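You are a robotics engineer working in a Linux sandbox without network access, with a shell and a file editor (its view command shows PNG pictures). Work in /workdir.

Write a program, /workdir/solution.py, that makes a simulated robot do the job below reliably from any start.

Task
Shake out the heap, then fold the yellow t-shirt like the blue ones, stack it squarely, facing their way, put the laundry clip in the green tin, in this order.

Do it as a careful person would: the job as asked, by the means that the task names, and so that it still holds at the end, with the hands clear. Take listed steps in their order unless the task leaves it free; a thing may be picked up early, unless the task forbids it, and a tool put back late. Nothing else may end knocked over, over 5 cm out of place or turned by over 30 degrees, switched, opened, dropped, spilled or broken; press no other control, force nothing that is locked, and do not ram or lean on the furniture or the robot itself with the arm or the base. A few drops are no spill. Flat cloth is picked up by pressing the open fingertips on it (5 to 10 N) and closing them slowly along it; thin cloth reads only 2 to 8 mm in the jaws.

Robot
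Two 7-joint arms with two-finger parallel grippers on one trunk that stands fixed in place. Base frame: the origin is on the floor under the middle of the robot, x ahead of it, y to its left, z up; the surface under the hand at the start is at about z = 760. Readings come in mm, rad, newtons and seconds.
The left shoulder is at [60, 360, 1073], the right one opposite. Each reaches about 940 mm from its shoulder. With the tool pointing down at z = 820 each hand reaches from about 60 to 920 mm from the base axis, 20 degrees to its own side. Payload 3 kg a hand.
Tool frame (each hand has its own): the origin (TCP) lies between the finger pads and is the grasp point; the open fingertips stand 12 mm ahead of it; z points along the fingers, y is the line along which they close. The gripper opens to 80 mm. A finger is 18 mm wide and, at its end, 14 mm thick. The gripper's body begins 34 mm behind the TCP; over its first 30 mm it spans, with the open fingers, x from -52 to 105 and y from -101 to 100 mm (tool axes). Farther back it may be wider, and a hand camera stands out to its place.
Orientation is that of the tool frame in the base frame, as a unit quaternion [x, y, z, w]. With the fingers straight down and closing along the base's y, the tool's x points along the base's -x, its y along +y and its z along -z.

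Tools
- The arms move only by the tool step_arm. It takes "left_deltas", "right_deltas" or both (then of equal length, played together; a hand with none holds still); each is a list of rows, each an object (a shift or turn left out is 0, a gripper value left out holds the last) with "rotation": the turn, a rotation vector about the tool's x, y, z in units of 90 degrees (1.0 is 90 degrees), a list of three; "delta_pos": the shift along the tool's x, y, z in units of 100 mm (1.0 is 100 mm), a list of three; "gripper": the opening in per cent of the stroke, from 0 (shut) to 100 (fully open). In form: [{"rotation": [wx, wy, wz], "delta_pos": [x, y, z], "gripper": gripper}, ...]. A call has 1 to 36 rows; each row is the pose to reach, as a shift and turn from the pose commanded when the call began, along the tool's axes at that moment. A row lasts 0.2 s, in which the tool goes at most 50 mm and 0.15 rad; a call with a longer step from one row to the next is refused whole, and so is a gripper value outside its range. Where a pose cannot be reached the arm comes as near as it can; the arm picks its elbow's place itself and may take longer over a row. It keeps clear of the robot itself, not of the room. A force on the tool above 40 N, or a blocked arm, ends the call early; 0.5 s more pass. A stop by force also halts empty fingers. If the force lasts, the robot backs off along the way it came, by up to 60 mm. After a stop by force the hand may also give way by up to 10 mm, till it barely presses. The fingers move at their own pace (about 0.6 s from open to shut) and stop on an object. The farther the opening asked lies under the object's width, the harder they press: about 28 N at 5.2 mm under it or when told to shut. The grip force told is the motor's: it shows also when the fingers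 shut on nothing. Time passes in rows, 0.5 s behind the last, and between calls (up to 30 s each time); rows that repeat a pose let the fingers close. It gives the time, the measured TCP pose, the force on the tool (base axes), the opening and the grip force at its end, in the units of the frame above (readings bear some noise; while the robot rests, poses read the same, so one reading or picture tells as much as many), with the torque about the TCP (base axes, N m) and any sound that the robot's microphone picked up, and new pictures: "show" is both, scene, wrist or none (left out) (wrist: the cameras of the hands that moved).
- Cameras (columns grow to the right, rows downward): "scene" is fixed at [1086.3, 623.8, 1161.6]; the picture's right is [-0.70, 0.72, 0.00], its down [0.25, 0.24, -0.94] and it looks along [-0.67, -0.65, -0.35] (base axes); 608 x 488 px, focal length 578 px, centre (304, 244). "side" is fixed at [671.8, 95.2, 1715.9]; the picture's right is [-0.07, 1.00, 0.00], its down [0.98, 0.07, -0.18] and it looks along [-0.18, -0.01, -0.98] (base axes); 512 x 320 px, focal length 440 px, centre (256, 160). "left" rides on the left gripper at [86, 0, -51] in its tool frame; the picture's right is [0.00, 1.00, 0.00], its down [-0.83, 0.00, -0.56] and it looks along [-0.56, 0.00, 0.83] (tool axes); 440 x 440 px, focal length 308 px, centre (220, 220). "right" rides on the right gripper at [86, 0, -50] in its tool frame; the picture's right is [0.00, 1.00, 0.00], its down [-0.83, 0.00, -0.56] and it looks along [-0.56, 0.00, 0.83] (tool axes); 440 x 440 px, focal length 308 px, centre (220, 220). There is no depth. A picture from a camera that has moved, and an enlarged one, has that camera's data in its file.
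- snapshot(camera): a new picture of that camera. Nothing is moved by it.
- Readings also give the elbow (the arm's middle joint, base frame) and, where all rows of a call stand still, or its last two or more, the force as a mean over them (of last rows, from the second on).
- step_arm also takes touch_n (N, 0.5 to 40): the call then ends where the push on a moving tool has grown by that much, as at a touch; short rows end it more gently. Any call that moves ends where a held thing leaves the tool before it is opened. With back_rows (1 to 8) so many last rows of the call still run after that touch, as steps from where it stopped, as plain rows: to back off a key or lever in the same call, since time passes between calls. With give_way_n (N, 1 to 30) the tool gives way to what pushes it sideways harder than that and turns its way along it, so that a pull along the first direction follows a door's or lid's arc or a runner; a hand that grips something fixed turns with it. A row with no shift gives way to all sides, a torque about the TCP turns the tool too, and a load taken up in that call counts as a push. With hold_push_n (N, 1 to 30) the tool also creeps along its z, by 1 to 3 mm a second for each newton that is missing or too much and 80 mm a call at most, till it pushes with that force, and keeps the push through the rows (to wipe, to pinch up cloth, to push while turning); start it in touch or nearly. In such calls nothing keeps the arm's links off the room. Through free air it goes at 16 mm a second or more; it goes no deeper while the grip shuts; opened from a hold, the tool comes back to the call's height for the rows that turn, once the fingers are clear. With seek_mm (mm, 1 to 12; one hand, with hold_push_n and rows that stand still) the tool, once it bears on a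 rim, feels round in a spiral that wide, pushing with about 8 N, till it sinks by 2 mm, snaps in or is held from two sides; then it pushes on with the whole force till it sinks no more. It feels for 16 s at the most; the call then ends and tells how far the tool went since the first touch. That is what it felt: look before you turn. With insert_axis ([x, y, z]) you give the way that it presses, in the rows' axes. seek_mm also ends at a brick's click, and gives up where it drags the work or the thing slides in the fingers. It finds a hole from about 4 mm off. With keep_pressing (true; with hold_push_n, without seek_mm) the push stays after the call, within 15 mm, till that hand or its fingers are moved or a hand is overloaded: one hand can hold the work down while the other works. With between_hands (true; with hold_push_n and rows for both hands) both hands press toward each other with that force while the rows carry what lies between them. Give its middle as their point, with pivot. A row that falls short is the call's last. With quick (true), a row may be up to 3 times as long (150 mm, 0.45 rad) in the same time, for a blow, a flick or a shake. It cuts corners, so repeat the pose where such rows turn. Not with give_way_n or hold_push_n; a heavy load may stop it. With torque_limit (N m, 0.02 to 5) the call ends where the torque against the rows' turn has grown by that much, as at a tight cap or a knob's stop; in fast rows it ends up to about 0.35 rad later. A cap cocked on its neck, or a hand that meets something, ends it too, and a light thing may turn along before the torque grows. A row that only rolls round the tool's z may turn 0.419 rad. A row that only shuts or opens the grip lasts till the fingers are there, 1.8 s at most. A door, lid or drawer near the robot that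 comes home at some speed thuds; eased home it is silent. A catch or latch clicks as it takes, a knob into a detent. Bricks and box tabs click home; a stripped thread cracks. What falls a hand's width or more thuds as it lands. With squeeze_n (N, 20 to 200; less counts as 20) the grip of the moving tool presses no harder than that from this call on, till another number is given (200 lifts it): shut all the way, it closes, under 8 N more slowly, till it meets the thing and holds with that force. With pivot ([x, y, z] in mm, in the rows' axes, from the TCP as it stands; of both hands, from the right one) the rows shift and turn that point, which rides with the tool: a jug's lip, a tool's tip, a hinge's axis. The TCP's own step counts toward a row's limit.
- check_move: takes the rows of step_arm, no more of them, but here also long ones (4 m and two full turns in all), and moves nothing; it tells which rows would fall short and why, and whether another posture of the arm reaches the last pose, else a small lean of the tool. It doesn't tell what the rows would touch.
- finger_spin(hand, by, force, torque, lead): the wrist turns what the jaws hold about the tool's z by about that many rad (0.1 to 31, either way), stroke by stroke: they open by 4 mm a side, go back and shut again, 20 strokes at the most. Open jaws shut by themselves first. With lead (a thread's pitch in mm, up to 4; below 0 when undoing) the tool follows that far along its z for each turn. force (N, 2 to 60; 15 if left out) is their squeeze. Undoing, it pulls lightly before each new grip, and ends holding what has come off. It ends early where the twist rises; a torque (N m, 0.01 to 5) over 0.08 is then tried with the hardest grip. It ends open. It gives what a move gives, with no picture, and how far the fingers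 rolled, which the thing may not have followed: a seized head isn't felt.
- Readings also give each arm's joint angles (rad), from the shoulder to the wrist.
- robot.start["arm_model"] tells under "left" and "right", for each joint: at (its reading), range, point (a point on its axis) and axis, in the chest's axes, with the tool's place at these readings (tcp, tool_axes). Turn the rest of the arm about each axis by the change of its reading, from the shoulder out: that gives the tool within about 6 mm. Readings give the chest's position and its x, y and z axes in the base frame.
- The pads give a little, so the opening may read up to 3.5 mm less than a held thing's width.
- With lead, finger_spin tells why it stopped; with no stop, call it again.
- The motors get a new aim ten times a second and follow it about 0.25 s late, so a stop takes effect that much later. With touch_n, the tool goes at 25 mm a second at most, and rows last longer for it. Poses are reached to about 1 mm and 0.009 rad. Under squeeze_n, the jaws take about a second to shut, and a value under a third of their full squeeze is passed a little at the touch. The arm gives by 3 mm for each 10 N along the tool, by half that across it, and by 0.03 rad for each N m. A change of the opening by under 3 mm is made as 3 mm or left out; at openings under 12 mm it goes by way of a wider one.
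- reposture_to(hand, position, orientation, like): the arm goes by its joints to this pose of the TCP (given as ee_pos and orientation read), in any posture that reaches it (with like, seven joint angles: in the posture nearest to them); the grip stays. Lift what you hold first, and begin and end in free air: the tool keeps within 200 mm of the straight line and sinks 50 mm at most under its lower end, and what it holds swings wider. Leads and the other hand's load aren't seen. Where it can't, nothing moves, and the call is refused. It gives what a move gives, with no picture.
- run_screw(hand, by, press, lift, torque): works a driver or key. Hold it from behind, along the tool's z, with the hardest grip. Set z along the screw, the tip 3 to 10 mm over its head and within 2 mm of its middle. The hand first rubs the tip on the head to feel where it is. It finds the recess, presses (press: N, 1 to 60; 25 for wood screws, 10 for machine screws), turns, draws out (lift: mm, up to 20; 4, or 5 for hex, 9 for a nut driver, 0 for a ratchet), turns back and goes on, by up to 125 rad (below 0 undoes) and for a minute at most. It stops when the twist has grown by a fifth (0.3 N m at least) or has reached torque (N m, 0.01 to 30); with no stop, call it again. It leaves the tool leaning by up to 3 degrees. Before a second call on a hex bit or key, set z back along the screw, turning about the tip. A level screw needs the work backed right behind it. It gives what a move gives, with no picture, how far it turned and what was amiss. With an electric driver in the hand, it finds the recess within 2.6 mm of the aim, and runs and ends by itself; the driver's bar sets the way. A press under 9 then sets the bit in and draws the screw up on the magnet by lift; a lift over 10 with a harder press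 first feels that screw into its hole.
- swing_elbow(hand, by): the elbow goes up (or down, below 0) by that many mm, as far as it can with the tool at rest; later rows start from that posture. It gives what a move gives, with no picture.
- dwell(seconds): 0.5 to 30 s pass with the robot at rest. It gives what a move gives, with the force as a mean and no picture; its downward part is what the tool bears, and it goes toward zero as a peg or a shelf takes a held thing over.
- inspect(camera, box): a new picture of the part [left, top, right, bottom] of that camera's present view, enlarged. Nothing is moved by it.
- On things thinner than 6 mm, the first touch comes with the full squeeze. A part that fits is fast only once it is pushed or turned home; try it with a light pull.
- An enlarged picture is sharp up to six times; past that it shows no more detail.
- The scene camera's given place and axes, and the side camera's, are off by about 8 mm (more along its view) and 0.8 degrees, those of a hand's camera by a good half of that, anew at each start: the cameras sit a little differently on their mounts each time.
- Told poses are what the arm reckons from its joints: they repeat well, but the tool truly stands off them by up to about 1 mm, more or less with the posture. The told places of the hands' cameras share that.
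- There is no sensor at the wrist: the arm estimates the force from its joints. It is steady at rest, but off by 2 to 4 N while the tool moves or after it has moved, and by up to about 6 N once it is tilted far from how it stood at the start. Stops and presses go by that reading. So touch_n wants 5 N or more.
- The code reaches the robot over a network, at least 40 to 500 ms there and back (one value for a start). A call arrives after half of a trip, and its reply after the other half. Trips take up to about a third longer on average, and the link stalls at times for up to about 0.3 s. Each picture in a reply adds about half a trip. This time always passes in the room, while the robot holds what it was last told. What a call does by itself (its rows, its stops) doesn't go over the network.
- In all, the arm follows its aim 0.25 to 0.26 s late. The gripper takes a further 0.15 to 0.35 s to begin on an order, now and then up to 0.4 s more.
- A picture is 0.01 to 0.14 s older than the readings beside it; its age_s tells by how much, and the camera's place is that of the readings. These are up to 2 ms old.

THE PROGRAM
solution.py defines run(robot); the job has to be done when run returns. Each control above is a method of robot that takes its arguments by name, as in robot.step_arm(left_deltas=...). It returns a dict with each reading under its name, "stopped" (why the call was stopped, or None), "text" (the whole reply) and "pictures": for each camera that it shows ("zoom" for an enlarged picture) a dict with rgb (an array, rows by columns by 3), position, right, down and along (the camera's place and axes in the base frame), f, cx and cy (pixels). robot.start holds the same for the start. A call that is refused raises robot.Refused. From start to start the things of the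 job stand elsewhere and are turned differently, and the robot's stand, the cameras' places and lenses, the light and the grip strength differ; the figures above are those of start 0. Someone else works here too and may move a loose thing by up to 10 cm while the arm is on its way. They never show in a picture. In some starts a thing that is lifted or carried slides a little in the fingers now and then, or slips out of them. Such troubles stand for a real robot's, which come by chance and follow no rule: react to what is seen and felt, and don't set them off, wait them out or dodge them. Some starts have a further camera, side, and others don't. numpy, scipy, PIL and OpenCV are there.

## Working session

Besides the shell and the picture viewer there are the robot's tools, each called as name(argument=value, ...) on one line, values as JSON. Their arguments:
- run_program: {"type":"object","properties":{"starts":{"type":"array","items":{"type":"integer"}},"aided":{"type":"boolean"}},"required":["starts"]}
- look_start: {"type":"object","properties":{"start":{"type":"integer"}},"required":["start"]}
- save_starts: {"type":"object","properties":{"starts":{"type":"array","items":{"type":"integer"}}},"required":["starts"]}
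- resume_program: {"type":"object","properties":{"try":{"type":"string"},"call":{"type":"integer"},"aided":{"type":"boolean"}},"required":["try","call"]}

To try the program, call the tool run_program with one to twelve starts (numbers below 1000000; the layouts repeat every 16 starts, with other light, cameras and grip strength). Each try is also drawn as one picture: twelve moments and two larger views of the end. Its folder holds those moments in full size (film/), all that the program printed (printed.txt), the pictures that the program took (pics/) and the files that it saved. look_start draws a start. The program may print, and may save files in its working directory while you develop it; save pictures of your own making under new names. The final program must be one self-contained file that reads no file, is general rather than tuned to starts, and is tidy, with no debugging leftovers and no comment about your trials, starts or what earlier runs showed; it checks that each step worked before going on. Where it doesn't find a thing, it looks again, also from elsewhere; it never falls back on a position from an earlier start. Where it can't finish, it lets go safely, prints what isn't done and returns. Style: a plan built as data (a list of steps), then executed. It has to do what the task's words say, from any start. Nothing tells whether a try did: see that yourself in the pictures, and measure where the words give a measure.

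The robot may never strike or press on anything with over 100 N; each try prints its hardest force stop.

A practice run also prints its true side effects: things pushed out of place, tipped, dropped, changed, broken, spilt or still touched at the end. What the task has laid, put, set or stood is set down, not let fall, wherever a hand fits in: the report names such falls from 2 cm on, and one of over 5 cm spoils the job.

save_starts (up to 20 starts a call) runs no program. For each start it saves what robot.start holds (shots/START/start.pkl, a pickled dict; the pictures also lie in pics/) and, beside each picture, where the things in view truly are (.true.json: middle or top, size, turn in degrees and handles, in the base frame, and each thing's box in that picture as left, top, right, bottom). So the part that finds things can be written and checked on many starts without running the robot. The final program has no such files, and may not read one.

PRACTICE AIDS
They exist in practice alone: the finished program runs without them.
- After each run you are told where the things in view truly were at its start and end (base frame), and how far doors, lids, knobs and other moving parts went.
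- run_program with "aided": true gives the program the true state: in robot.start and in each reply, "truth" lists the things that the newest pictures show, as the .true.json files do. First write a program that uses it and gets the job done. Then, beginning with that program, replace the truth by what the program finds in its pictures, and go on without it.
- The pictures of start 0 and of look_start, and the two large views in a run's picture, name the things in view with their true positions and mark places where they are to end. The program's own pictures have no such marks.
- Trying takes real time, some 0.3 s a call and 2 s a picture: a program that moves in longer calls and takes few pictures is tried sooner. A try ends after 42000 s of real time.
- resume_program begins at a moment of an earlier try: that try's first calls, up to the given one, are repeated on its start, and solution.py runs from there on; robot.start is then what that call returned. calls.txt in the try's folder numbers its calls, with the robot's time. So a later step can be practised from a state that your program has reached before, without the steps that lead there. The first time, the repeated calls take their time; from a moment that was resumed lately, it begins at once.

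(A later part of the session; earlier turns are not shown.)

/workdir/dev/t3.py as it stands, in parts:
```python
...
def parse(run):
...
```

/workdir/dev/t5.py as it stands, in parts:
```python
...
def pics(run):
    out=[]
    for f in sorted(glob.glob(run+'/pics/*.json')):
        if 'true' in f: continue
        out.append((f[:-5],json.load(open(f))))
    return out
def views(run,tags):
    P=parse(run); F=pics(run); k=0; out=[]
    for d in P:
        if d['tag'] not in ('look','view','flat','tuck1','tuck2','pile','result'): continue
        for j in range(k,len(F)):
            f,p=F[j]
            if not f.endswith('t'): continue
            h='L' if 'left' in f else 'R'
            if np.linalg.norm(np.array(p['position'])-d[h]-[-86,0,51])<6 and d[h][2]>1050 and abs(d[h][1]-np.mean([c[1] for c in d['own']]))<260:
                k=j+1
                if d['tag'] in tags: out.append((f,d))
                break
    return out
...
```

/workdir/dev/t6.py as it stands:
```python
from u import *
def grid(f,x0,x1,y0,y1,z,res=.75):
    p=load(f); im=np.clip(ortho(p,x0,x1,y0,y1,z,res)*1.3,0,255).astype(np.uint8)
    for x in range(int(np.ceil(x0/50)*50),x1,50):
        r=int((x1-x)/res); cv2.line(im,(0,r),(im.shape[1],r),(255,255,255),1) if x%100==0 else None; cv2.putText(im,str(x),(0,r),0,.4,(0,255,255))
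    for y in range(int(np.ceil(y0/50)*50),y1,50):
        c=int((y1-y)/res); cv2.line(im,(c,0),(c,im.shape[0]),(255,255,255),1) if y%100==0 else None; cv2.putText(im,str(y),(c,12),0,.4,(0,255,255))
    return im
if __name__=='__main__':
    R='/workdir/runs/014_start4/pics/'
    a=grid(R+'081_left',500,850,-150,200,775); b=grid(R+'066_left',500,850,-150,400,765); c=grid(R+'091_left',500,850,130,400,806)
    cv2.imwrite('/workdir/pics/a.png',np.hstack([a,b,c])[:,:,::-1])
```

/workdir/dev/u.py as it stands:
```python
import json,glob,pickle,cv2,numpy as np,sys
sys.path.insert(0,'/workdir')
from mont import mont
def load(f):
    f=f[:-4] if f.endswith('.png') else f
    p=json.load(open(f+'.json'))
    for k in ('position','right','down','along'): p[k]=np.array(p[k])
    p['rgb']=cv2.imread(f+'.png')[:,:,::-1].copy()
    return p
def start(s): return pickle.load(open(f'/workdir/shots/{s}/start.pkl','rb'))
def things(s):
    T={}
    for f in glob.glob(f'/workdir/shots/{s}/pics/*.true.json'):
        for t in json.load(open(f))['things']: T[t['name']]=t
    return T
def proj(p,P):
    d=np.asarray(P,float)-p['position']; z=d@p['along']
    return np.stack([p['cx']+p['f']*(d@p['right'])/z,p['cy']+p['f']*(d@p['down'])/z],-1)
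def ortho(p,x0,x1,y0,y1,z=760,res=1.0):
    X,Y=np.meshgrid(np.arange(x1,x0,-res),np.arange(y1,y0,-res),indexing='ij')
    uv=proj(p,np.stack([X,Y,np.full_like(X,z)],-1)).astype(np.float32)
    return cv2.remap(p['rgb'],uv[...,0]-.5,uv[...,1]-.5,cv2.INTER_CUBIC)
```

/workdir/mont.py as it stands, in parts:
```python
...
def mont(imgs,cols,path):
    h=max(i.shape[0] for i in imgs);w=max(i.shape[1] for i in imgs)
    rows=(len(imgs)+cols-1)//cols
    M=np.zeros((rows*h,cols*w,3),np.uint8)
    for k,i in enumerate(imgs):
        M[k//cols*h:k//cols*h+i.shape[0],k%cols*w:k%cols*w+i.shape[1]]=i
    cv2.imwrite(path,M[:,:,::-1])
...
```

View /workdir/start0/pics/000_side.png

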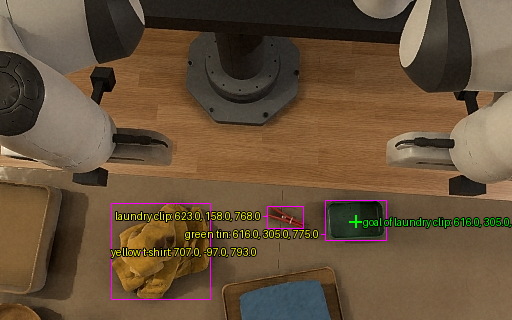

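View /workdir/start0/pics/000_scene.png

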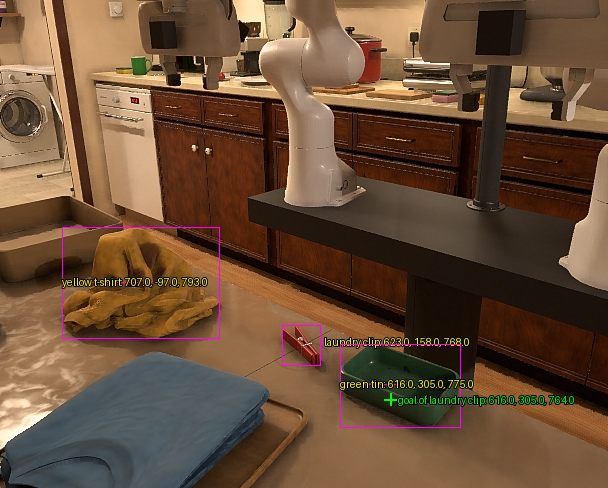

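View /workdir/runs/006_start4/film.png

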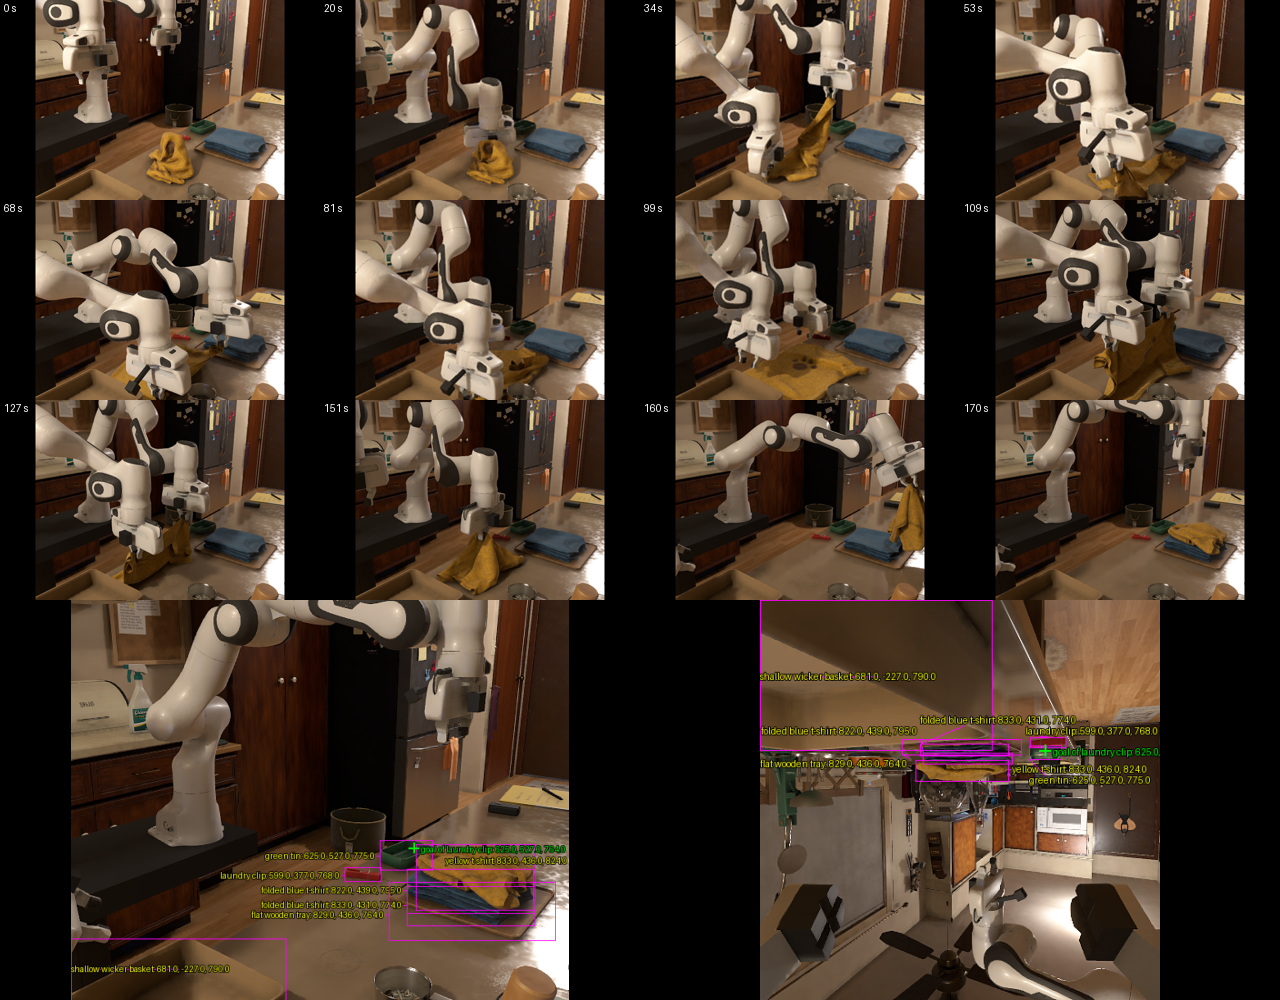

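```bash
cd /workdir; python3 dev/t6.py 2>/dev/null || (cd dev; python3 t6.py); cat runs/006_start4/log.txt | cut -c1-170 | tail -60
```

```text
hem width 272.5692572540051 length 393.68324831011034
grasp_across left (np.float64(2.246359863489355), array([598.05725661, 249.87805421]), np.float64(-89.9271972697871), 0)
grasp_across right (np.float64(11.253640136510645), array([598.43845071, -50.1217036 ]), np.float64(90.0728027302129), -15)
over      t=99.0 real=3635 L [597, 250, 828] 40.0 [-2, 1, 2] R [597, -48, 830] 40.0 [1, 2, 1] 
      own [[559, -110, 765], [830, -87, 783], [868, 242, 766], [533, 226, 656]] neck [694, 295, 762] open 0.8 top 794.0
above     t=100.2 real=3661 L [598, 250, 778] 40.0 [0, 2, 0] R [597, -50, 778] 40.0 [2, 0, -3] 
      own [[559, -110, 765], [831, -87, 783], [868, 242, 766], [533, 226, 657]] neck [694, 295, 762] open 0.8 top 793.0
pinched   t=106.4 real=3957 L [599, 250, 775] 4.1 [0, 2, 7] R [598, -51, 776] 3.8 [0, -1, 8] 
      own [[559, -107, 765], [825, -92, 777], [859, 260, 770], [530, 230, 674]] neck [670, 301, 762] open 0.78 top 787.0
apex      t=109.2 real=4078 L [764, 272, 941] 4.0 [-1, 1, 0] R [760, -29, 927] 3.6 [1, 0, -1] 
      own [[735, -78, 865], [821, -81, 778], [876, 267, 771], [732, 253, 786]] neck [774, 327, 860] open 0.3 top 944.0
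tucked    t=112.4 real=4206 L [609, 272, 778] 4.1 [1, 1, 5] R [610, -29, 779] 3.8 [2, 0, 2] 
      own [[633, -90, 762], [820, -81, 778], [867, 274, 774], [724, 240, 761]] neck [679, 326, 768] open 0.64 top 789.0
released  t=115.7 real=4353 L [598, 272, 837] 30.1 [0, 0, -2] R [600, -29, 837] 29.7 [-1, 1, -1] 
      own [[643, -90, 762], [820, -81, 778], [867, 274, 774], [724, 240, 761]] neck [686, 329, 765] open 0.64 top 790.0
tuck1     t=118.6 real=4364 L [620, 125, 1125] 79.7 [0, 0, 0] R [599, -278, 1075] 79.9 [2, -1, -2] 
      own [[643, -90, 762], [820, -81, 778], [867, 274, 774], [724, 240, 761]] neck [686, 329, 765] open 0.64 top 790.0
hem width 177.9494310190398 length 417.01978370336343
grasp_across left (np.float64(2.25), array([792., 284.]), np.float64(-90.0), 0)
grasp_across right (np.float64(74.41517787079229), array([792., -16.]), np.float64(-98.0), -15)
over      t=121.1 real=4371 L [792, 286, 827] 39.8 [0, 2, 1] R [791, -15, 828] 40.0 [1, -1, 1] 
      own [[643, -90, 762], [820, -81, 778], [867, 274, 774], [724, 240, 761]] neck [686, 329, 765] open 0.64 top 790.0
above     t=123.0 real=4418 L [791, 283, 776] 39.8 [0, 1, 0] R [792, -17, 777] 40.0 [1, 1, 2] 
      own [[643, -90, 762], [822, -79, 778], [867, 273, 774], [724, 239, 761]] neck [686, 329, 766] open 0.64 top 790.0
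pinched   t=124.7 real=4491 L [792, 283, 774] 3.1 [-2, 0, 8] R [793, -16, 776] 3.1 [1, 1, 7] 
      own [[643, -90, 762], [801, -71, 776], [853, 279, 776], [732, 234, 761]] neck [700, 326, 772] open 0.62 top 786.0
apex      t=127.1 real=4598 L [667, 284, 908] 3.1 [0, -1, 0] R [691, -16, 877] 3.1 [0, 0, -2] 
      own [[643, -90, 762], [720, -67, 858], [726, 252, 785], [732, 234, 761]] neck [661, 329, 801] open 0.3 top 909.0
tucked    t=130.0 real=4724 L [781, 284, 777] 3.1 [-1, 1, 2] R [781, -15, 778] 3.1 [2, 1, 4] 
      own [[643, -90, 762], [772, -72, 762], [731, 258, 772], [731, 232, 761]] neck [696, 331, 771] open 0.51 top 796.0
released  t=132.5 real=4826 L [791, 285, 838] 30.1 [1, 1, -1] R [791, -16, 836] 30.1 [0, 0, 1] 
      own [[643, -90, 762], [763, -72, 761], [722, 255, 770], [730, 232, 761]] neck [689, 332, 771] open 0.51 top 796.0
tuck2     t=135.5 real=4838 L [623, 122, 1126] 79.6 [0, 1, 0] R [602, -276, 1077] 79.7 [2, 2, -3] 
      own [[643, -90, 762], [763, -72, 761], [722, 255, 770], [730, 232, 761]] neck [689, 332, 771] open 0.51 top 796.0
hem width 121.34661099511597 length 413.3464043632169
pile      t=138.3 real=4849 L [762, 426, 1096] 79.6 [0, 1, -1] R [600, -280, 1077] 79.7 [2, 1, -2] 
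      own [[643, -90, 762], [763, -72, 761], [722, 255, 770], [730, 232, 761]] neck [689, 332, 771] open 0.51 top 796.0
grasp_across left (np.float64(2.347074319545719), array([696.52110374, 110.12743973]), np.float64(1.9414863909143776), 0)
over      t=140.5 real=4855 L [696, 106, 829] 59.6 [-1, 0, 1] R [599, -280, 1077] 79.7 [1, 0, -1] 
      own [[643, -90, 762], [763, -72, 761], [722, 255, 770], [730, 232, 761]] neck [689, 332, 771] open 0.51 top 796.0
above     t=142.4 real=4897 L [696, 110, 780] 59.6 [0, 1, -1] R [600, -279, 1077] 79.7 [2, 0, -2] 
      own [[643, -90, 762], [762, -71, 762], [723, 255, 771], [730, 232, 761]] neck [689, 331, 771] open 0.51 top 793.0
pinched   t=148.6 real=5155 L [697, 110, 775] 4.9 [-2, 2, 7] R [600, -279, 1077] 79.7 [2, 0, -2] 
      own [[645, -84, 762], [753, -67, 762], [721, 238, 769], [730, 216, 761]] neck [689, 307, 779] open 0.45 top 797.0
half up   t=150.8 real=5232 L [696, 111, 896] 4.9 [0, 2, -1] R [600, -279, 1077] 79.7 [2, 0, -3] 
      own [[637, -36, 762], [750, -16, 762], [727, 209, 769], [732, 186, 761]] neck [698, 268, 765] open 0.3 top 905.0
up        t=153.0 real=5294 L [697, 111, 1045] 4.9 [2, 2, -1] R [600, -279, 1077] 79.7 [2, 0, -2] 
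      own [[658, 39, 823], [734, 58, 831], [757, 120, 809], [692, 124, 809]] neck [730, 135, 831] open 0.13 top 1053.0
watch     t=156.0 real=5368 L [697, 111, 1045] 4.9 [1, 1, -2] R [546, -221, 897] 79.7 [1, -1, 0] 
      own [[661, 32, 826], [734, 52, 833], [753, 113, 809], [690, 113, 810]] neck [728, 128, 831] open 0.13 top 1053.0
over pile t=160.2 real=5502 L [938, 444, 1042] 4.5 [0, 0, -2] R [546, -221, 897] 79.7 [1, -1, 0] 
      own [[872, 465, 820], [894, 408, 824], [966, 391, 805], [955, 462, 806]] neck [972, 432, 830] open 0.13 top 1049.0
on pile   t=164.4 real=5641 L [722, 436, 829] 4.7 [3, 1, 2] R [546, -222, 897] 79.7 [1, -1, 0] 
      own [[859, 477, 807], [867, 412, 807], [940, 369, 804], [935, 476, 809]] neck [919, 420, 815] open 0.24 top 854.0
released  t=167.1 real=5723 L [707, 436, 890] 39.4 [2, 1, -1] R [546, -221, 897] 79.7 [1, 0, 0] 
      own [[859, 477, 807], [868, 413, 807], [940, 368, 800], [935, 476, 807]] neck [920, 421, 813] open 0.25 top 854.0
result    t=169.2 real=5730 L [762, 439, 1094] 79.6 [-1, 2, -2] R [546, -221, 897] 79.7 [2, 0, 0] 
      own [[859, 477, 807], [868, 413, 807], [940, 368, 800], [935, 476, 807]] neck [920, 421, 813] open 0.25 top 854.0
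{'name': 'yellow t-shirt', 'centre': [833.0, 436.0, 824.0], 'corners': [[914.0, 550.0, 810.0], [724.0, 483.0, 819.0], [717.0, 397.0, 820.0], [927.0, 333.0, 812.0]], 'top_
{'name': 'folded blue t-shirt', 'centre': [822.0, 439.0, 795.0], 'size': [189.0, 229.0, 21.0], 'yaw': -88.0, 'tilt': 0, 'foot_top_z': [785.0, 806.0]}
```

View /workdir/pics/a.png

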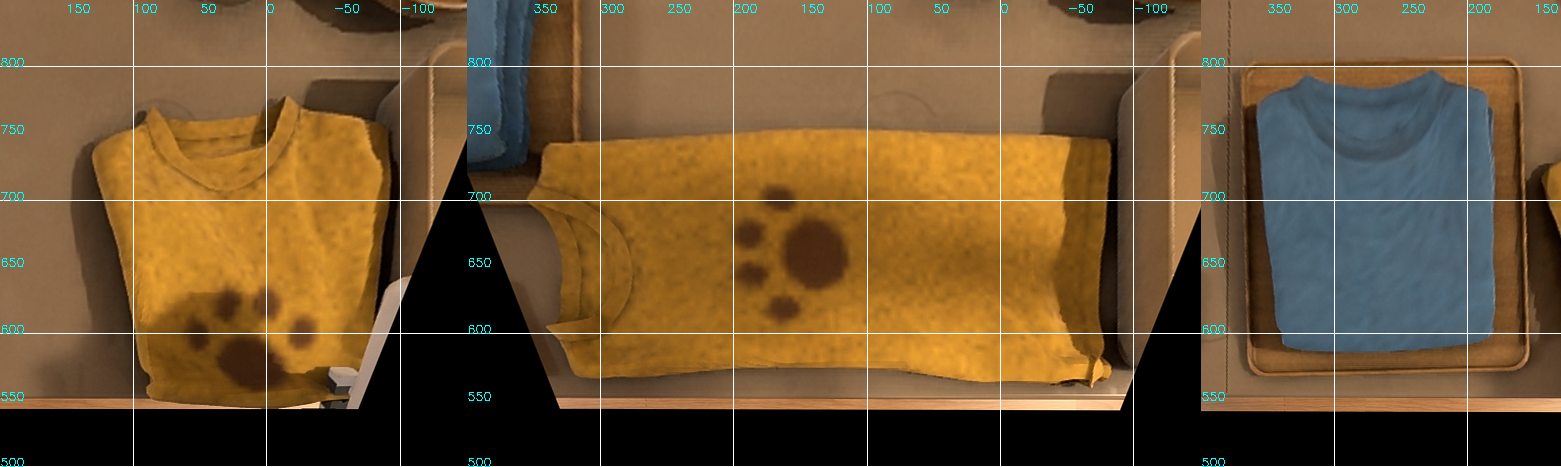

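View /workdir/runs/014_start4/film.png

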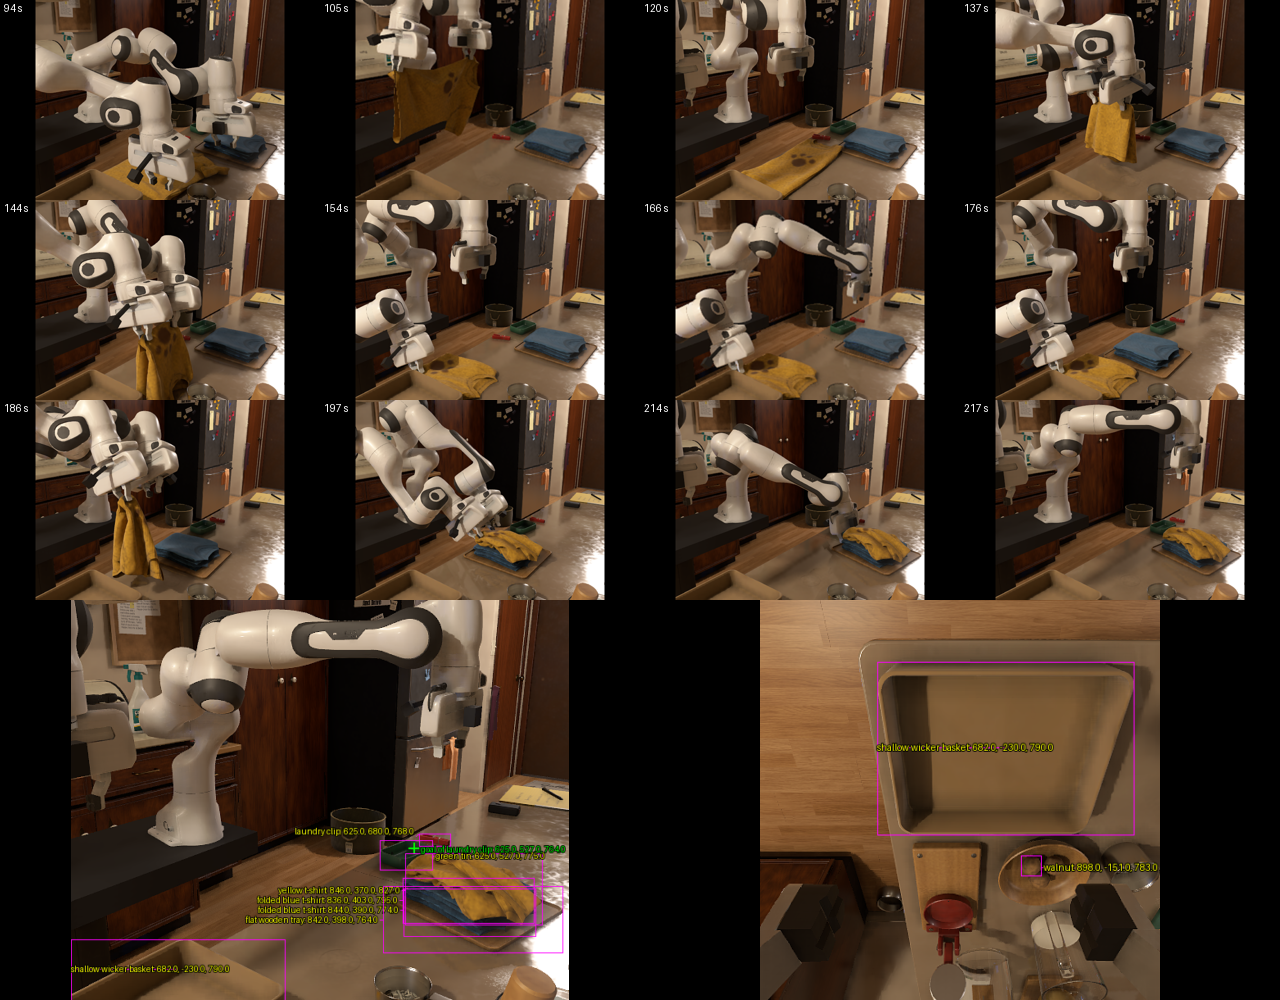

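```bash
cd /workdir; cut -c1-200 runs/014_start4/log.txt | head -90; grep "yellow t-shirt" runs/006_start4/log.txt | tail -1
```

```text
over      t=99.5 real=31 L [607, 265, 781] 35.6 [-1, 0, 0] R [598, -78, 781] 35.6 [1, 0, 0] 
      own [[557, -108, 764], [831, -87, 783], [868, 242, 766], [533, 226, 656]] neck [694, 295, 762] open 0.8 top 793.0
pinched   t=102.1 real=74 L [608, 265, 775] 3.1 [1, 2, 8] R [598, -80, 776] 3.4 [1, 1, 8] 
      own [[567, -97, 761], [827, -95, 777], [863, 256, 768], [525, 235, 671]] neck [678, 299, 762] open 0.79 top 788.0
hang      t=104.8 real=126 L [490, 286, 1126] 3.1 [0, 1, -1] R [491, -61, 1126] 3.2 [1, 1, -1] 
      own [[460, -79, 1102], [483, -74, 874], [483, 234, 798], [457, 248, 962]] neck [499, 325, 1041] open 0.17 top 1127.0
dragged   t=108.6 real=197 L [860, 284, 905] 3.1 [-1, 1, -1] R [859, -61, 904] 3.2 [1, 1, -2] 
      own [[842, -84, 873], [717, -86, 762], [623, 248, 761], [781, 244, 766]] neck [844, 328, 826] open 0.53 top 906.0
apex      t=111.2 real=239 L [755, 284, 936] 3.1 [0, 2, -1] R [755, -61, 935] 3.1 [1, 0, -2] 
      own [[726, -83, 910], [717, -86, 762], [623, 248, 761], [757, 244, 770]] neck [762, 327, 853] open 0.3 top 937.0
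laid      t=114.0 real=306 L [575, 284, 779] 3.1 [1, 1, 3] R [574, -61, 780] 3.1 [3, -1, 4] 
      own [[561, -55, 761], [693, -86, 762], [596, 243, 761], [720, 248, 771]] neck [645, 327, 762] open 0.49 top 785.0
released  t=117.2 real=397 L [564, 285, 846] 24.1 [-1, 0, -1] R [563, -61, 845] 24.1 [2, -1, -1] 
      own [[564, -57, 762], [694, -86, 762], [596, 244, 761], [721, 247, 771]] neck [648, 329, 762] open 0.5 top 788.0
strip     t=120.2 real=410 L [641, 119, 1076] 79.9 [0, 1, 0] R [600, -280, 1075] 79.9 [1, 0, 0] 
      own [[564, -57, 762], [694, -86, 762], [596, 244, 761], [721, 247, 771]] neck [648, 329, 762] open 0.5 top 788.0
strip 576.0 748.0 -82.0 352.0 fold 107.0
ready     t=122.8 real=419 L [621, 355, 996] 59.9 [0, 1, -1] R [620, -146, 994] 59.9 [2, 0, -3] 
      own [[564, -57, 762], [694, -86, 762], [596, 244, 761], [721, 247, 771]] neck [648, 329, 762] open 0.5 top 788.0
      joints ([-0.06, 0.12, 0.08, 2.12, -0.02, 0.9, -0.77], [179, 361, 1377]) ([0.24, 0.24, 0.13, 1.97, -0.03, 0.95, -0.4], [206, -313, 1361])
CHECK down 25 5 12 14 left row 9, 12 meet the other arm; short by 9.0 mm and 0.0 rad) | right row 10, 11 meet the other arm; short by 25.0 mm and 0.017 rad)
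CHECK down 30 5 12 14 every row is in reach
over      t=128.1 real=476 L [595, 107, 785] 59.9 [0, 0, -1] R [721, 105, 782] 59.9 [2, -2, -1] 
      own [[564, -57, 762], [695, -85, 762], [596, 244, 761], [721, 248, 771]] neck [648, 329, 762] open 0.5 top 788.0
      joints ([0.63, 0.65, -0.06, 2.26, 0.52, -0.3, -0.16], [270, 213, 1275]) ([0.35, 1.31, 0.55, 0.83, -0.56, 1.01, -2.36], [350, -210, 1086])
pinched   t=134.2 real=685 L [603, 105, 779] 7.0 [-1, 2, 11] R [723, 106, 778] 6.5 [0, -2, 9] 
      own [[563, -44, 762], [702, -59, 762], [590, 220, 761], [714, 234, 772]] neck [635, 309, 762] open 0.45 top 792.0
up        t=136.6 real=761 L [586, 106, 1004] 6.8 [0, 1, -2] R [705, 108, 1002] 6.5 [1, 0, -3] 
      own [[568, 103, 828], [687, 97, 817], [638, 73, 814], [664, 111, 842]] neck [616, 123, 781] open 0.11 top 1014.0
      joints ([1.81, 0.23, -1.32, 2.39, 0.27, 0.2, 0.09], [116, 252, 1376]) ([0.32, 0.98, 0.62, 0.87, -0.47, 1.32, -2.37], [329, -220, 1192])
CHECK turn 8 every row is in reach
turned    t=140.8 real=852 L [647, 65, 1003] 6.5 [0, 1, 1] R [646, -55, 1003] 5.0 [1, 0, 0] 
      own [[641, 87, 823], [642, -41, 816], [621, 9, 809], [659, -17, 840]] neck [673, 37, 782] open 0.11 top 1014.0
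      joints ([0.96, 0.4, -0.64, 1.84, 0.81, 0.97, -1.67], [207, 238, 1338]) ([0.11, 0.44, 0.43, 1.69, -0.21, 1.06, -0.97], [256, -302, 1327])
CHECK lay 10 left row 7, 8, 9, 10 joint 5 at its end (1 is at the shoulder); short by 7.0 mm and 0.035 rad
touch     t=143.7 real=915 L [759, 64, 965] 6.3 [0, 1, 0] R [759, -54, 965] 5.0 [0, 0, -2] 
      own [[767, 87, 783], [773, -35, 779], [755, 3, 770], [785, -13, 803]] neck [791, 27, 762] open 0.12 top 974.0
packet laid FAIL t=147.2 real=1001 L [560, 65, 794] 6.1 [1, 1, 1] R [554, -56, 787] 4.9 [2, 1, -1] 
      own [[716, 92, 770], [710, -53, 770], [733, 5, 761], [714, -18, 777]] neck [770, 29, 762] open 0.3 top 800.0
      ! left hand out of reach, approached as far as the arm can: row 10 (row 10: joint 5 at its end (1 is at the shoulder); short by 8.0 mm and 0.035 rad)
      joints ([1.77, 1.15, -1.06, 2.24, 2.85, 0.71, -3.12], [68, 47, 1165]) ([0.78, 0.59, -0.31, 2.11, -1.55, 0.1, 0.5], [249, -208, 1291])
released  t=149.3 real=1042 L [522, 88, 825] 40.1 [0, 1, -2] R [554, -55, 787] 4.9 [2, 1, -1] 
      own [[716, 92, 770], [710, -53, 770], [733, 5, 761], [714, -18, 777]] neck [770, 29, 762] open 0.3 top 799.0
          t=150.7 real=1069 L [521, 169, 944] 40.1 [0, 1, -1] R [554, -56, 787] 4.9 [2, 0, -2] 
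      own [[715, 92, 770], [710, -53, 770], [733, 5, 761], [714, -18, 777]] neck [770, 29, 762] open 0.3 top 799.0
packet    t=153.6 real=1125 L [639, 136, 1080] 79.9 [-1, 1, -1] R [553, -55, 787] 4.9 [1, 0, -1] 
      own [[715, 92, 770], [710, -53, 770], [733, 5, 761], [714, -18, 777]] neck [770, 29, 762] open 0.3 top 799.0
      joints ([1.5, 0.87, -1.55, 1.71, 0.88, 1.46, -0.16], [158, 122, 1274]) ([0.79, 0.6, -0.32, 2.11, -1.58, 0.1, 0.54], [249, -207, 1291])
pile      t=156.1 real=1173 L [719, 400, 1079] 79.9 [0, 0, 0] R [553, -55, 787] 4.9 [2, 1, -1] 
      own [[715, 92, 770], [709, -53, 770], [733, 5, 761], [714, -18, 777]] neck [770, 29, 762] open 0.3 top 799.0
over clip t=159.2 real=1232 L [598, 377, 774] 55.1 [0, 1, 0] R [554, -55, 787] 4.9 [2, -1, -1] 
      own [[715, 92, 770], [710, -53, 770], [733, 5, 761], [714, -18, 777]] neck [770, 29, 762] open 0.3 top 799.0
clip      t=160.8 real=1259 L [598, 377, 774] 17.6 [0, 1, 0] R [554, -55, 787] 4.9 [2, -1, -1] 
      own [[715, 92, 770], [710, -53, 770], [733, 5, 761], [714, -18, 777]] neck [770, 29, 762] open 0.3 top 799.0
clip down t=163.9 real=1316 L [624, 678, 776] 17.6 [0, 0, 0] R [554, -56, 787] 4.9 [2, 0, -1] 
      own [[715, 92, 770], [710, -53, 770], [733, 5, 761], [714, -18, 777]] neck [770, 29, 762] open 0.3 top 799.0
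clip aside t=165.8 real=1348 L [624, 677, 879] 54.7 [0, 1, -1] R [554, -55, 787] 4.9 [2, 1, 0] 
      own [[715, 92, 770], [710, -53, 770], [733, 5, 761], [714, -18, 777]] neck [770, 29, 762] open 0.3 top 799.0
before [('folded blue', [822, 439, 795], -88.0), ('low', [833, 431, 774], -91.0), ('flat wooden', [829, 436, 764], -90.0), ('green tin', [625, 527, 775], -99.0)]
over rim  t=168.2 real=1392 L [694, 437, 790] 79.7 [-1, 1, 1] R [553, -55, 787] 4.9 [1, 1, -1] 
      own [[715, 92, 770], [709, -53, 770], [733, 5, 761], [713, -18, 777]] neck [770, 29, 762] open 0.3 top 799.0
pressed   t=169.8 real=1423 L [696, 437, 781] 79.6 [-4, 0, 18] R [553, -56, 787] 4.9 [2, 1, -1] 
      own [[715, 92, 770], [709, -53, 770], [733, 5, 761], [713, -18, 777]] neck [770, 29, 762] open 0.3 top 799.0
slid      t=173.8 real=1504 L [568, 253, 781] 79.7 [0, 2, 25] R [553, -56, 787] 4.9 [2, -2, 0] 
      own [[715, 92, 770], [709, -53, 770], [733, 5, 761], [713, -18, 777]] neck [770, 29, 762] open 0.3 top 799.0
slid [('folded blue', [700, 266, 795], -87.0), ('low', [712, 260, 774], -90.0), ('flat wooden', [707, 263, 764], -88.0), ('green tin', [625, 527, 775], -99.0)]
look      t=175.9 real=1545 L [640, 245, 1068] 79.7 [1, 1, -1] R [553, -56, 787] 4.9 [1, -3, -1] 
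      own [[715, 92, 770], [709, -53, 770], [733, 5, 761], [713, -18, 777]] neck [770, 29, 762] open 0.3 top 799.0
after [('folded blue', [699, 266, 795], -87.0), ('low', [711, 260, 774], -90.0), ('flat wooden', [705, 263, 764], -88.0), ('green tin', [625, 527, 775], -99.0)]
at edge   t=180.9 real=1623 L [555, 64, 780] 65.7 [0, 1, -1] R [553, -56, 787] 4.9 [0, -3, -1] 
      own [[715, 92, 770], [709, -53, 770], [733, 5, 761], [713, -18, 777]] neck [770, 29, 762] open 0.3 top 799.0
regripped FAIL t=182.6 real=1659 L [544, 63, 776] 21.8 [1, 1, 4] R [553, -56, 787] 4.9 [0, -3, -1] stopped in row 2 (left hand): the force on the tool passed its limit at 51 N (the readings are from a
      own [[701, 100, 770], [708, -49, 770], [726, 12, 761], [707, -10, 776]] neck [757, 42, 762] open 0.31 top 798.0
      joints ([2.0, 1.54, -1.13, 2.3, 2.85, 0.84, -2.67], [-5, 41, 1048]) ([0.78, 0.6, -0.32, 2.11, -1.58, 0.1, 0.55], [249, -207, 1291])
up        t=186.2 real=1734 L [691, 64, 1056] 22.9 [0, 1, 0] R [688, -56, 1061] 4.9 [2, 0, -3] 
      own [[671, -79, 816], [712, -52, 877], [711, -20, 864], [636, 55, 770]] neck [778, -42, 840] open 0.13 top 1068.0
CHECK pile 15 right row 7, 8, 9, 10, 11 the arm is stretched; short by 8.0 mm and 0.175 rad)
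touch FAIL t=192.8 real=1859 L [798, 329, 1047] 22.9 [-1, 1, 1] R [798, 210, 1054] 4.3 [0, 1, -1] 
      own [[797, 209, 816], [829, 245, 887], [822, 267, 881], [703, 275, 807]] neck [876, 248, 860] open 0.12 top 1065.0
      ! right hand out of reach, approached as far as the arm can: row 17 (row 17: the arm is stretched; short by 2.0 mm and 0.087 rad)
on pile   t=197.3 real=1951 L [600, 321, 837] 22.9 [2, 0, 0] R [604, 201, 838] 4.1 [1, 1, -2] 
      own [[785, 197, 813], [762, 223, 824], [779, 246, 809], [704, 275, 806]] neck [827, 218, 804] open 0.22 top 863.0
released  t=200.4 real=2007 L [547, 318, 905] 22.9 [0, 1, 0] R [552, 197, 906] 22.1 [2, 2, -2] 
      own [[786, 197, 811], [764, 223, 823], [780, 246, 808], [704, 275, 807]] neck [827, 218, 800] open 0.23 top 867.0
          t=202.5 real=2012 L [561, 466, 979] 22.9 [1, 2, 1] R [560, 65, 980] 22.1 [0, 1, -1] 
      own [[786, 197, 811], [764, 223, 823], [780, 246, 808], [704, 275, 807]] neck [827, 218, 800] open 0.23 top 867.0
result    t=205.3 real=2019 L [641, 268, 1080] 79.9 [-1, 1, 0] R [600, -281, 1079] 79.6 [1, 0, -2] 
      own [[786, 197, 811], [764, 223, 823], [780, 246, 808], [704, 275, 807]] neck [827, 218, 800] open 0.23 top 867.0
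stacked [('folded blue', [699, 266, 795], -87.0), ('low', [711, 260, 774], -90.0), ('flat wooden', [705, 263, 764], -88.0), ('green tin', [625, 527, 775], -99.0)]
over rim  t=208.8 real=2030 L [569, 258, 789] 79.9 [1, 0, 0] R [600, -281, 1079] 79.6 [0, 0, -1] 
{'name': 'yellow t-shirt', 'centre': [833.0, 436.0, 824.0], 'corners': [[914.0, 550.0, 810.0], [724.0, 483.0, 819.0], [717.0, 397.0, 820.0], [927.0, 333.0, 812.0]], 'top_z': 854.0, 'own_corners': [[859.0, 477.0, 807.0], [868.0, 413.0, 807.0], [940.0, 368.0, 800.0], [935.0, 476.0, 807.0]], 'lies_open': 0.25, 'neck': [920.0, 421.0, 813.0]}
```

```bash
cd /workdir/dev; cat t3.py; cat ../mont.py; cat > t7.py <<'E'
from u import *
from t5 import *
ims=[]
for s in (0,1,2,3,4,8):
    run=f'/workdir/runs/006_start{s}'
    P=parse(run); d=P[0]
    for f,p in pics(run)[:10]:
        if not f.endswith('t'): continue
        p=load(f); c=np.mean(d['own'],0); uv=proj(p,c)
        if abs(p['position'][1]-c[1])<160:
            im=np.clip(p['rgb']*1.4,0,255).astype(np.uint8); u0,v0=(uv-[110,110]).astype(int).clip(0,220)
            im=cv2.resize(im[v0:v0+220,u0:u0+220],None,fx=1.8,fy=1.8,interpolation=cv2.INTER_CUBIC)
            for n,q in zip(('H1','H2','S1','S2','N'),d['own']+[d['neck']]):
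                u,v=((proj(p,q)-[u0,v0])*1.8).astype(int); cv2.circle(im,(u,v),3,(0,255,255),-1); cv2.putText(im,n+' %d'%q[2],(u+3,v),0,.45,(255,255,255))
            cv2.putText(im,str(s),(5,20),0,.6,(255,0,0),2); ims.append(im)
    print(s,np.array(d['own']+[d['neck']])-[*things(s)['yellow t-shirt']['centre'][:2],0])
mont(ims[:12],4,'/workdir/pics/a.png')
E
python3 t7.py
```

```text
from u import *
import re,ast
def parse(run):
    L=open(run+'/log.txt').read().split('\n'); out=[]
    for i,l in enumerate(L):
        m=re.match(r'(\S.*?)\s+t=([\d.]+)',l)
        if m:
            d={'tag':m.group(1),'t':float(m.group(2))}
            d['L']=ast.literal_eval(re.search(r'L (\[.*?\])',l).group(1)); d['R']=ast.literal_eval(re.search(r'R (\[.*?\])',l).group(1))
            if 'own' in L[i+1]:
                d['own']=ast.literal_eval(re.search(r'own (\[\[.*?\]\])',L[i+1]).group(1)); d['neck']=ast.literal_eval(re.search(r'neck (\[.*?\])',L[i+1]).group(1))
            out.append(d)
    return out
if __name__=='__main__':
  for name,tag,idx in (('a','line',0),('b','look',1)):
    ims=[]
    for s in (0,1,2,3,5,8,9,10,12):
        run=f'/workdir/runs/005_start{s}'; P=parse(run)
        d=[p for p in P if p['tag']==tag][idx]
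        best=None
        for f in glob.glob(run+'/pics/*t.json'):
            p=json.load(open(f)); h='L' if 'left' in f else 'R'
            if d[h][2]<1000: continue
            e=np.linalg.norm(np.array(p['position'])-d[h]-np.array([0,86 if h=='L' else -86,51]))
            if best is None or e<best[0]: best=(e,f)
        p=load(best[1][:-5]); im=np.clip(p['rgb']*1.3,0,255).astype(np.uint8)
        for n,c in zip(('H1','H2','S1','S2','N'),d['own']+[d['neck']]):
            u,v=proj(p,c).astype(int); cv2.circle(im,(u,v),3,(0,255,255),-1); cv2.putText(im,n,(u+3,v),0,.45,(255,255,255))
        cv2.putText(im,str(s),(5,20),0,.7,(255,0,0),2); ims.append(im[:380])
    mont(ims,5,f'/workdir/pics/{name}.png')
if __name__=="__main__": a=cv2.imread('/workdir/pics/a.png');b=cv2.imread('/workdir/pics/b.png')
if __name__=="__main__": cv2.imwrite('/workdir/pics/a.png',cv2.resize(np.vstack([a,b]),None,fx=.85,fy=.85,interpolation=cv2.INTER_AREA))
import sys,pickle,numpy as np,cv2
def mont(imgs,cols,path):
    h=max(i.shape[0] for i in imgs);w=max(i.shape[1] for i in imgs)
    rows=(len(imgs)+cols-1)//cols
    M=np.zeros((rows*h,cols*w,3),np.uint8)
    for k,i in enumerate(imgs):
        M[k//cols*h:k//cols*h+i.shape[0],k%cols*w:k%cols*w+i.shape[1]]=i
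    cv2.imwrite(path,M[:,:,::-1])
if __name__=='__main__':
    for g in range(4):
        ims=[]
        for s in range(g*4,g*4+4):
            p=pickle.load(open(f'shots/{s}/start.pkl','rb'))['pictures']
            row=np.zeros((488,608+440*2+512,3),np.uint8)
            x=0
            for c in ['scene','right','left','side']:
                if c in p:
                    i=p[c]['rgb'];row[:i.shape[0],x:x+i.shape[1]]=i[:488,:2000-x];x+=i.shape[1]
            cv2.putText(row,str(s),(10,30),0,1,(255,255,0),2)
            ims.append(row)
        mont(ims,1,f'pics/m{g}.png')
0 [[-62.   0. 762.]
 [ -7.   7. 761.]
 [ 32. -94. 761.]
 [-43.  72. 761.]
 [ 89. -20. 762.]]
1 [[-62.   0. 762.]
 [ -7.   7. 761.]
 [ 32. -94. 761.]
 [-43.  72. 761.]
 [ 89. -20. 762.]]
2 [[ 62.   0. 762.]
 [  7.  -7. 761.]
 [-32.  94. 761.]
 [ 43. -72. 761.]
 [-89.  20. 762.]]
3 [[ 62.   0. 762.]
 [  7.  -7. 761.]
 [-32.  94. 761.]
 [ 43. -72. 761.]
 [-89.  20. 762.]]
4 [[ 62.   0. 762.]
 [  7.  -7. 761.]
 [-32.  94. 761.]
 [ 43. -72. 761.]
 [-89.  20. 762.]]
8 [[ 62.   0. 762.]
 [  7.  -7. 761.]
 [-32.  94. 761.]
 [ 43. -72. 761.]
 [-89.  20. 762.]]
```

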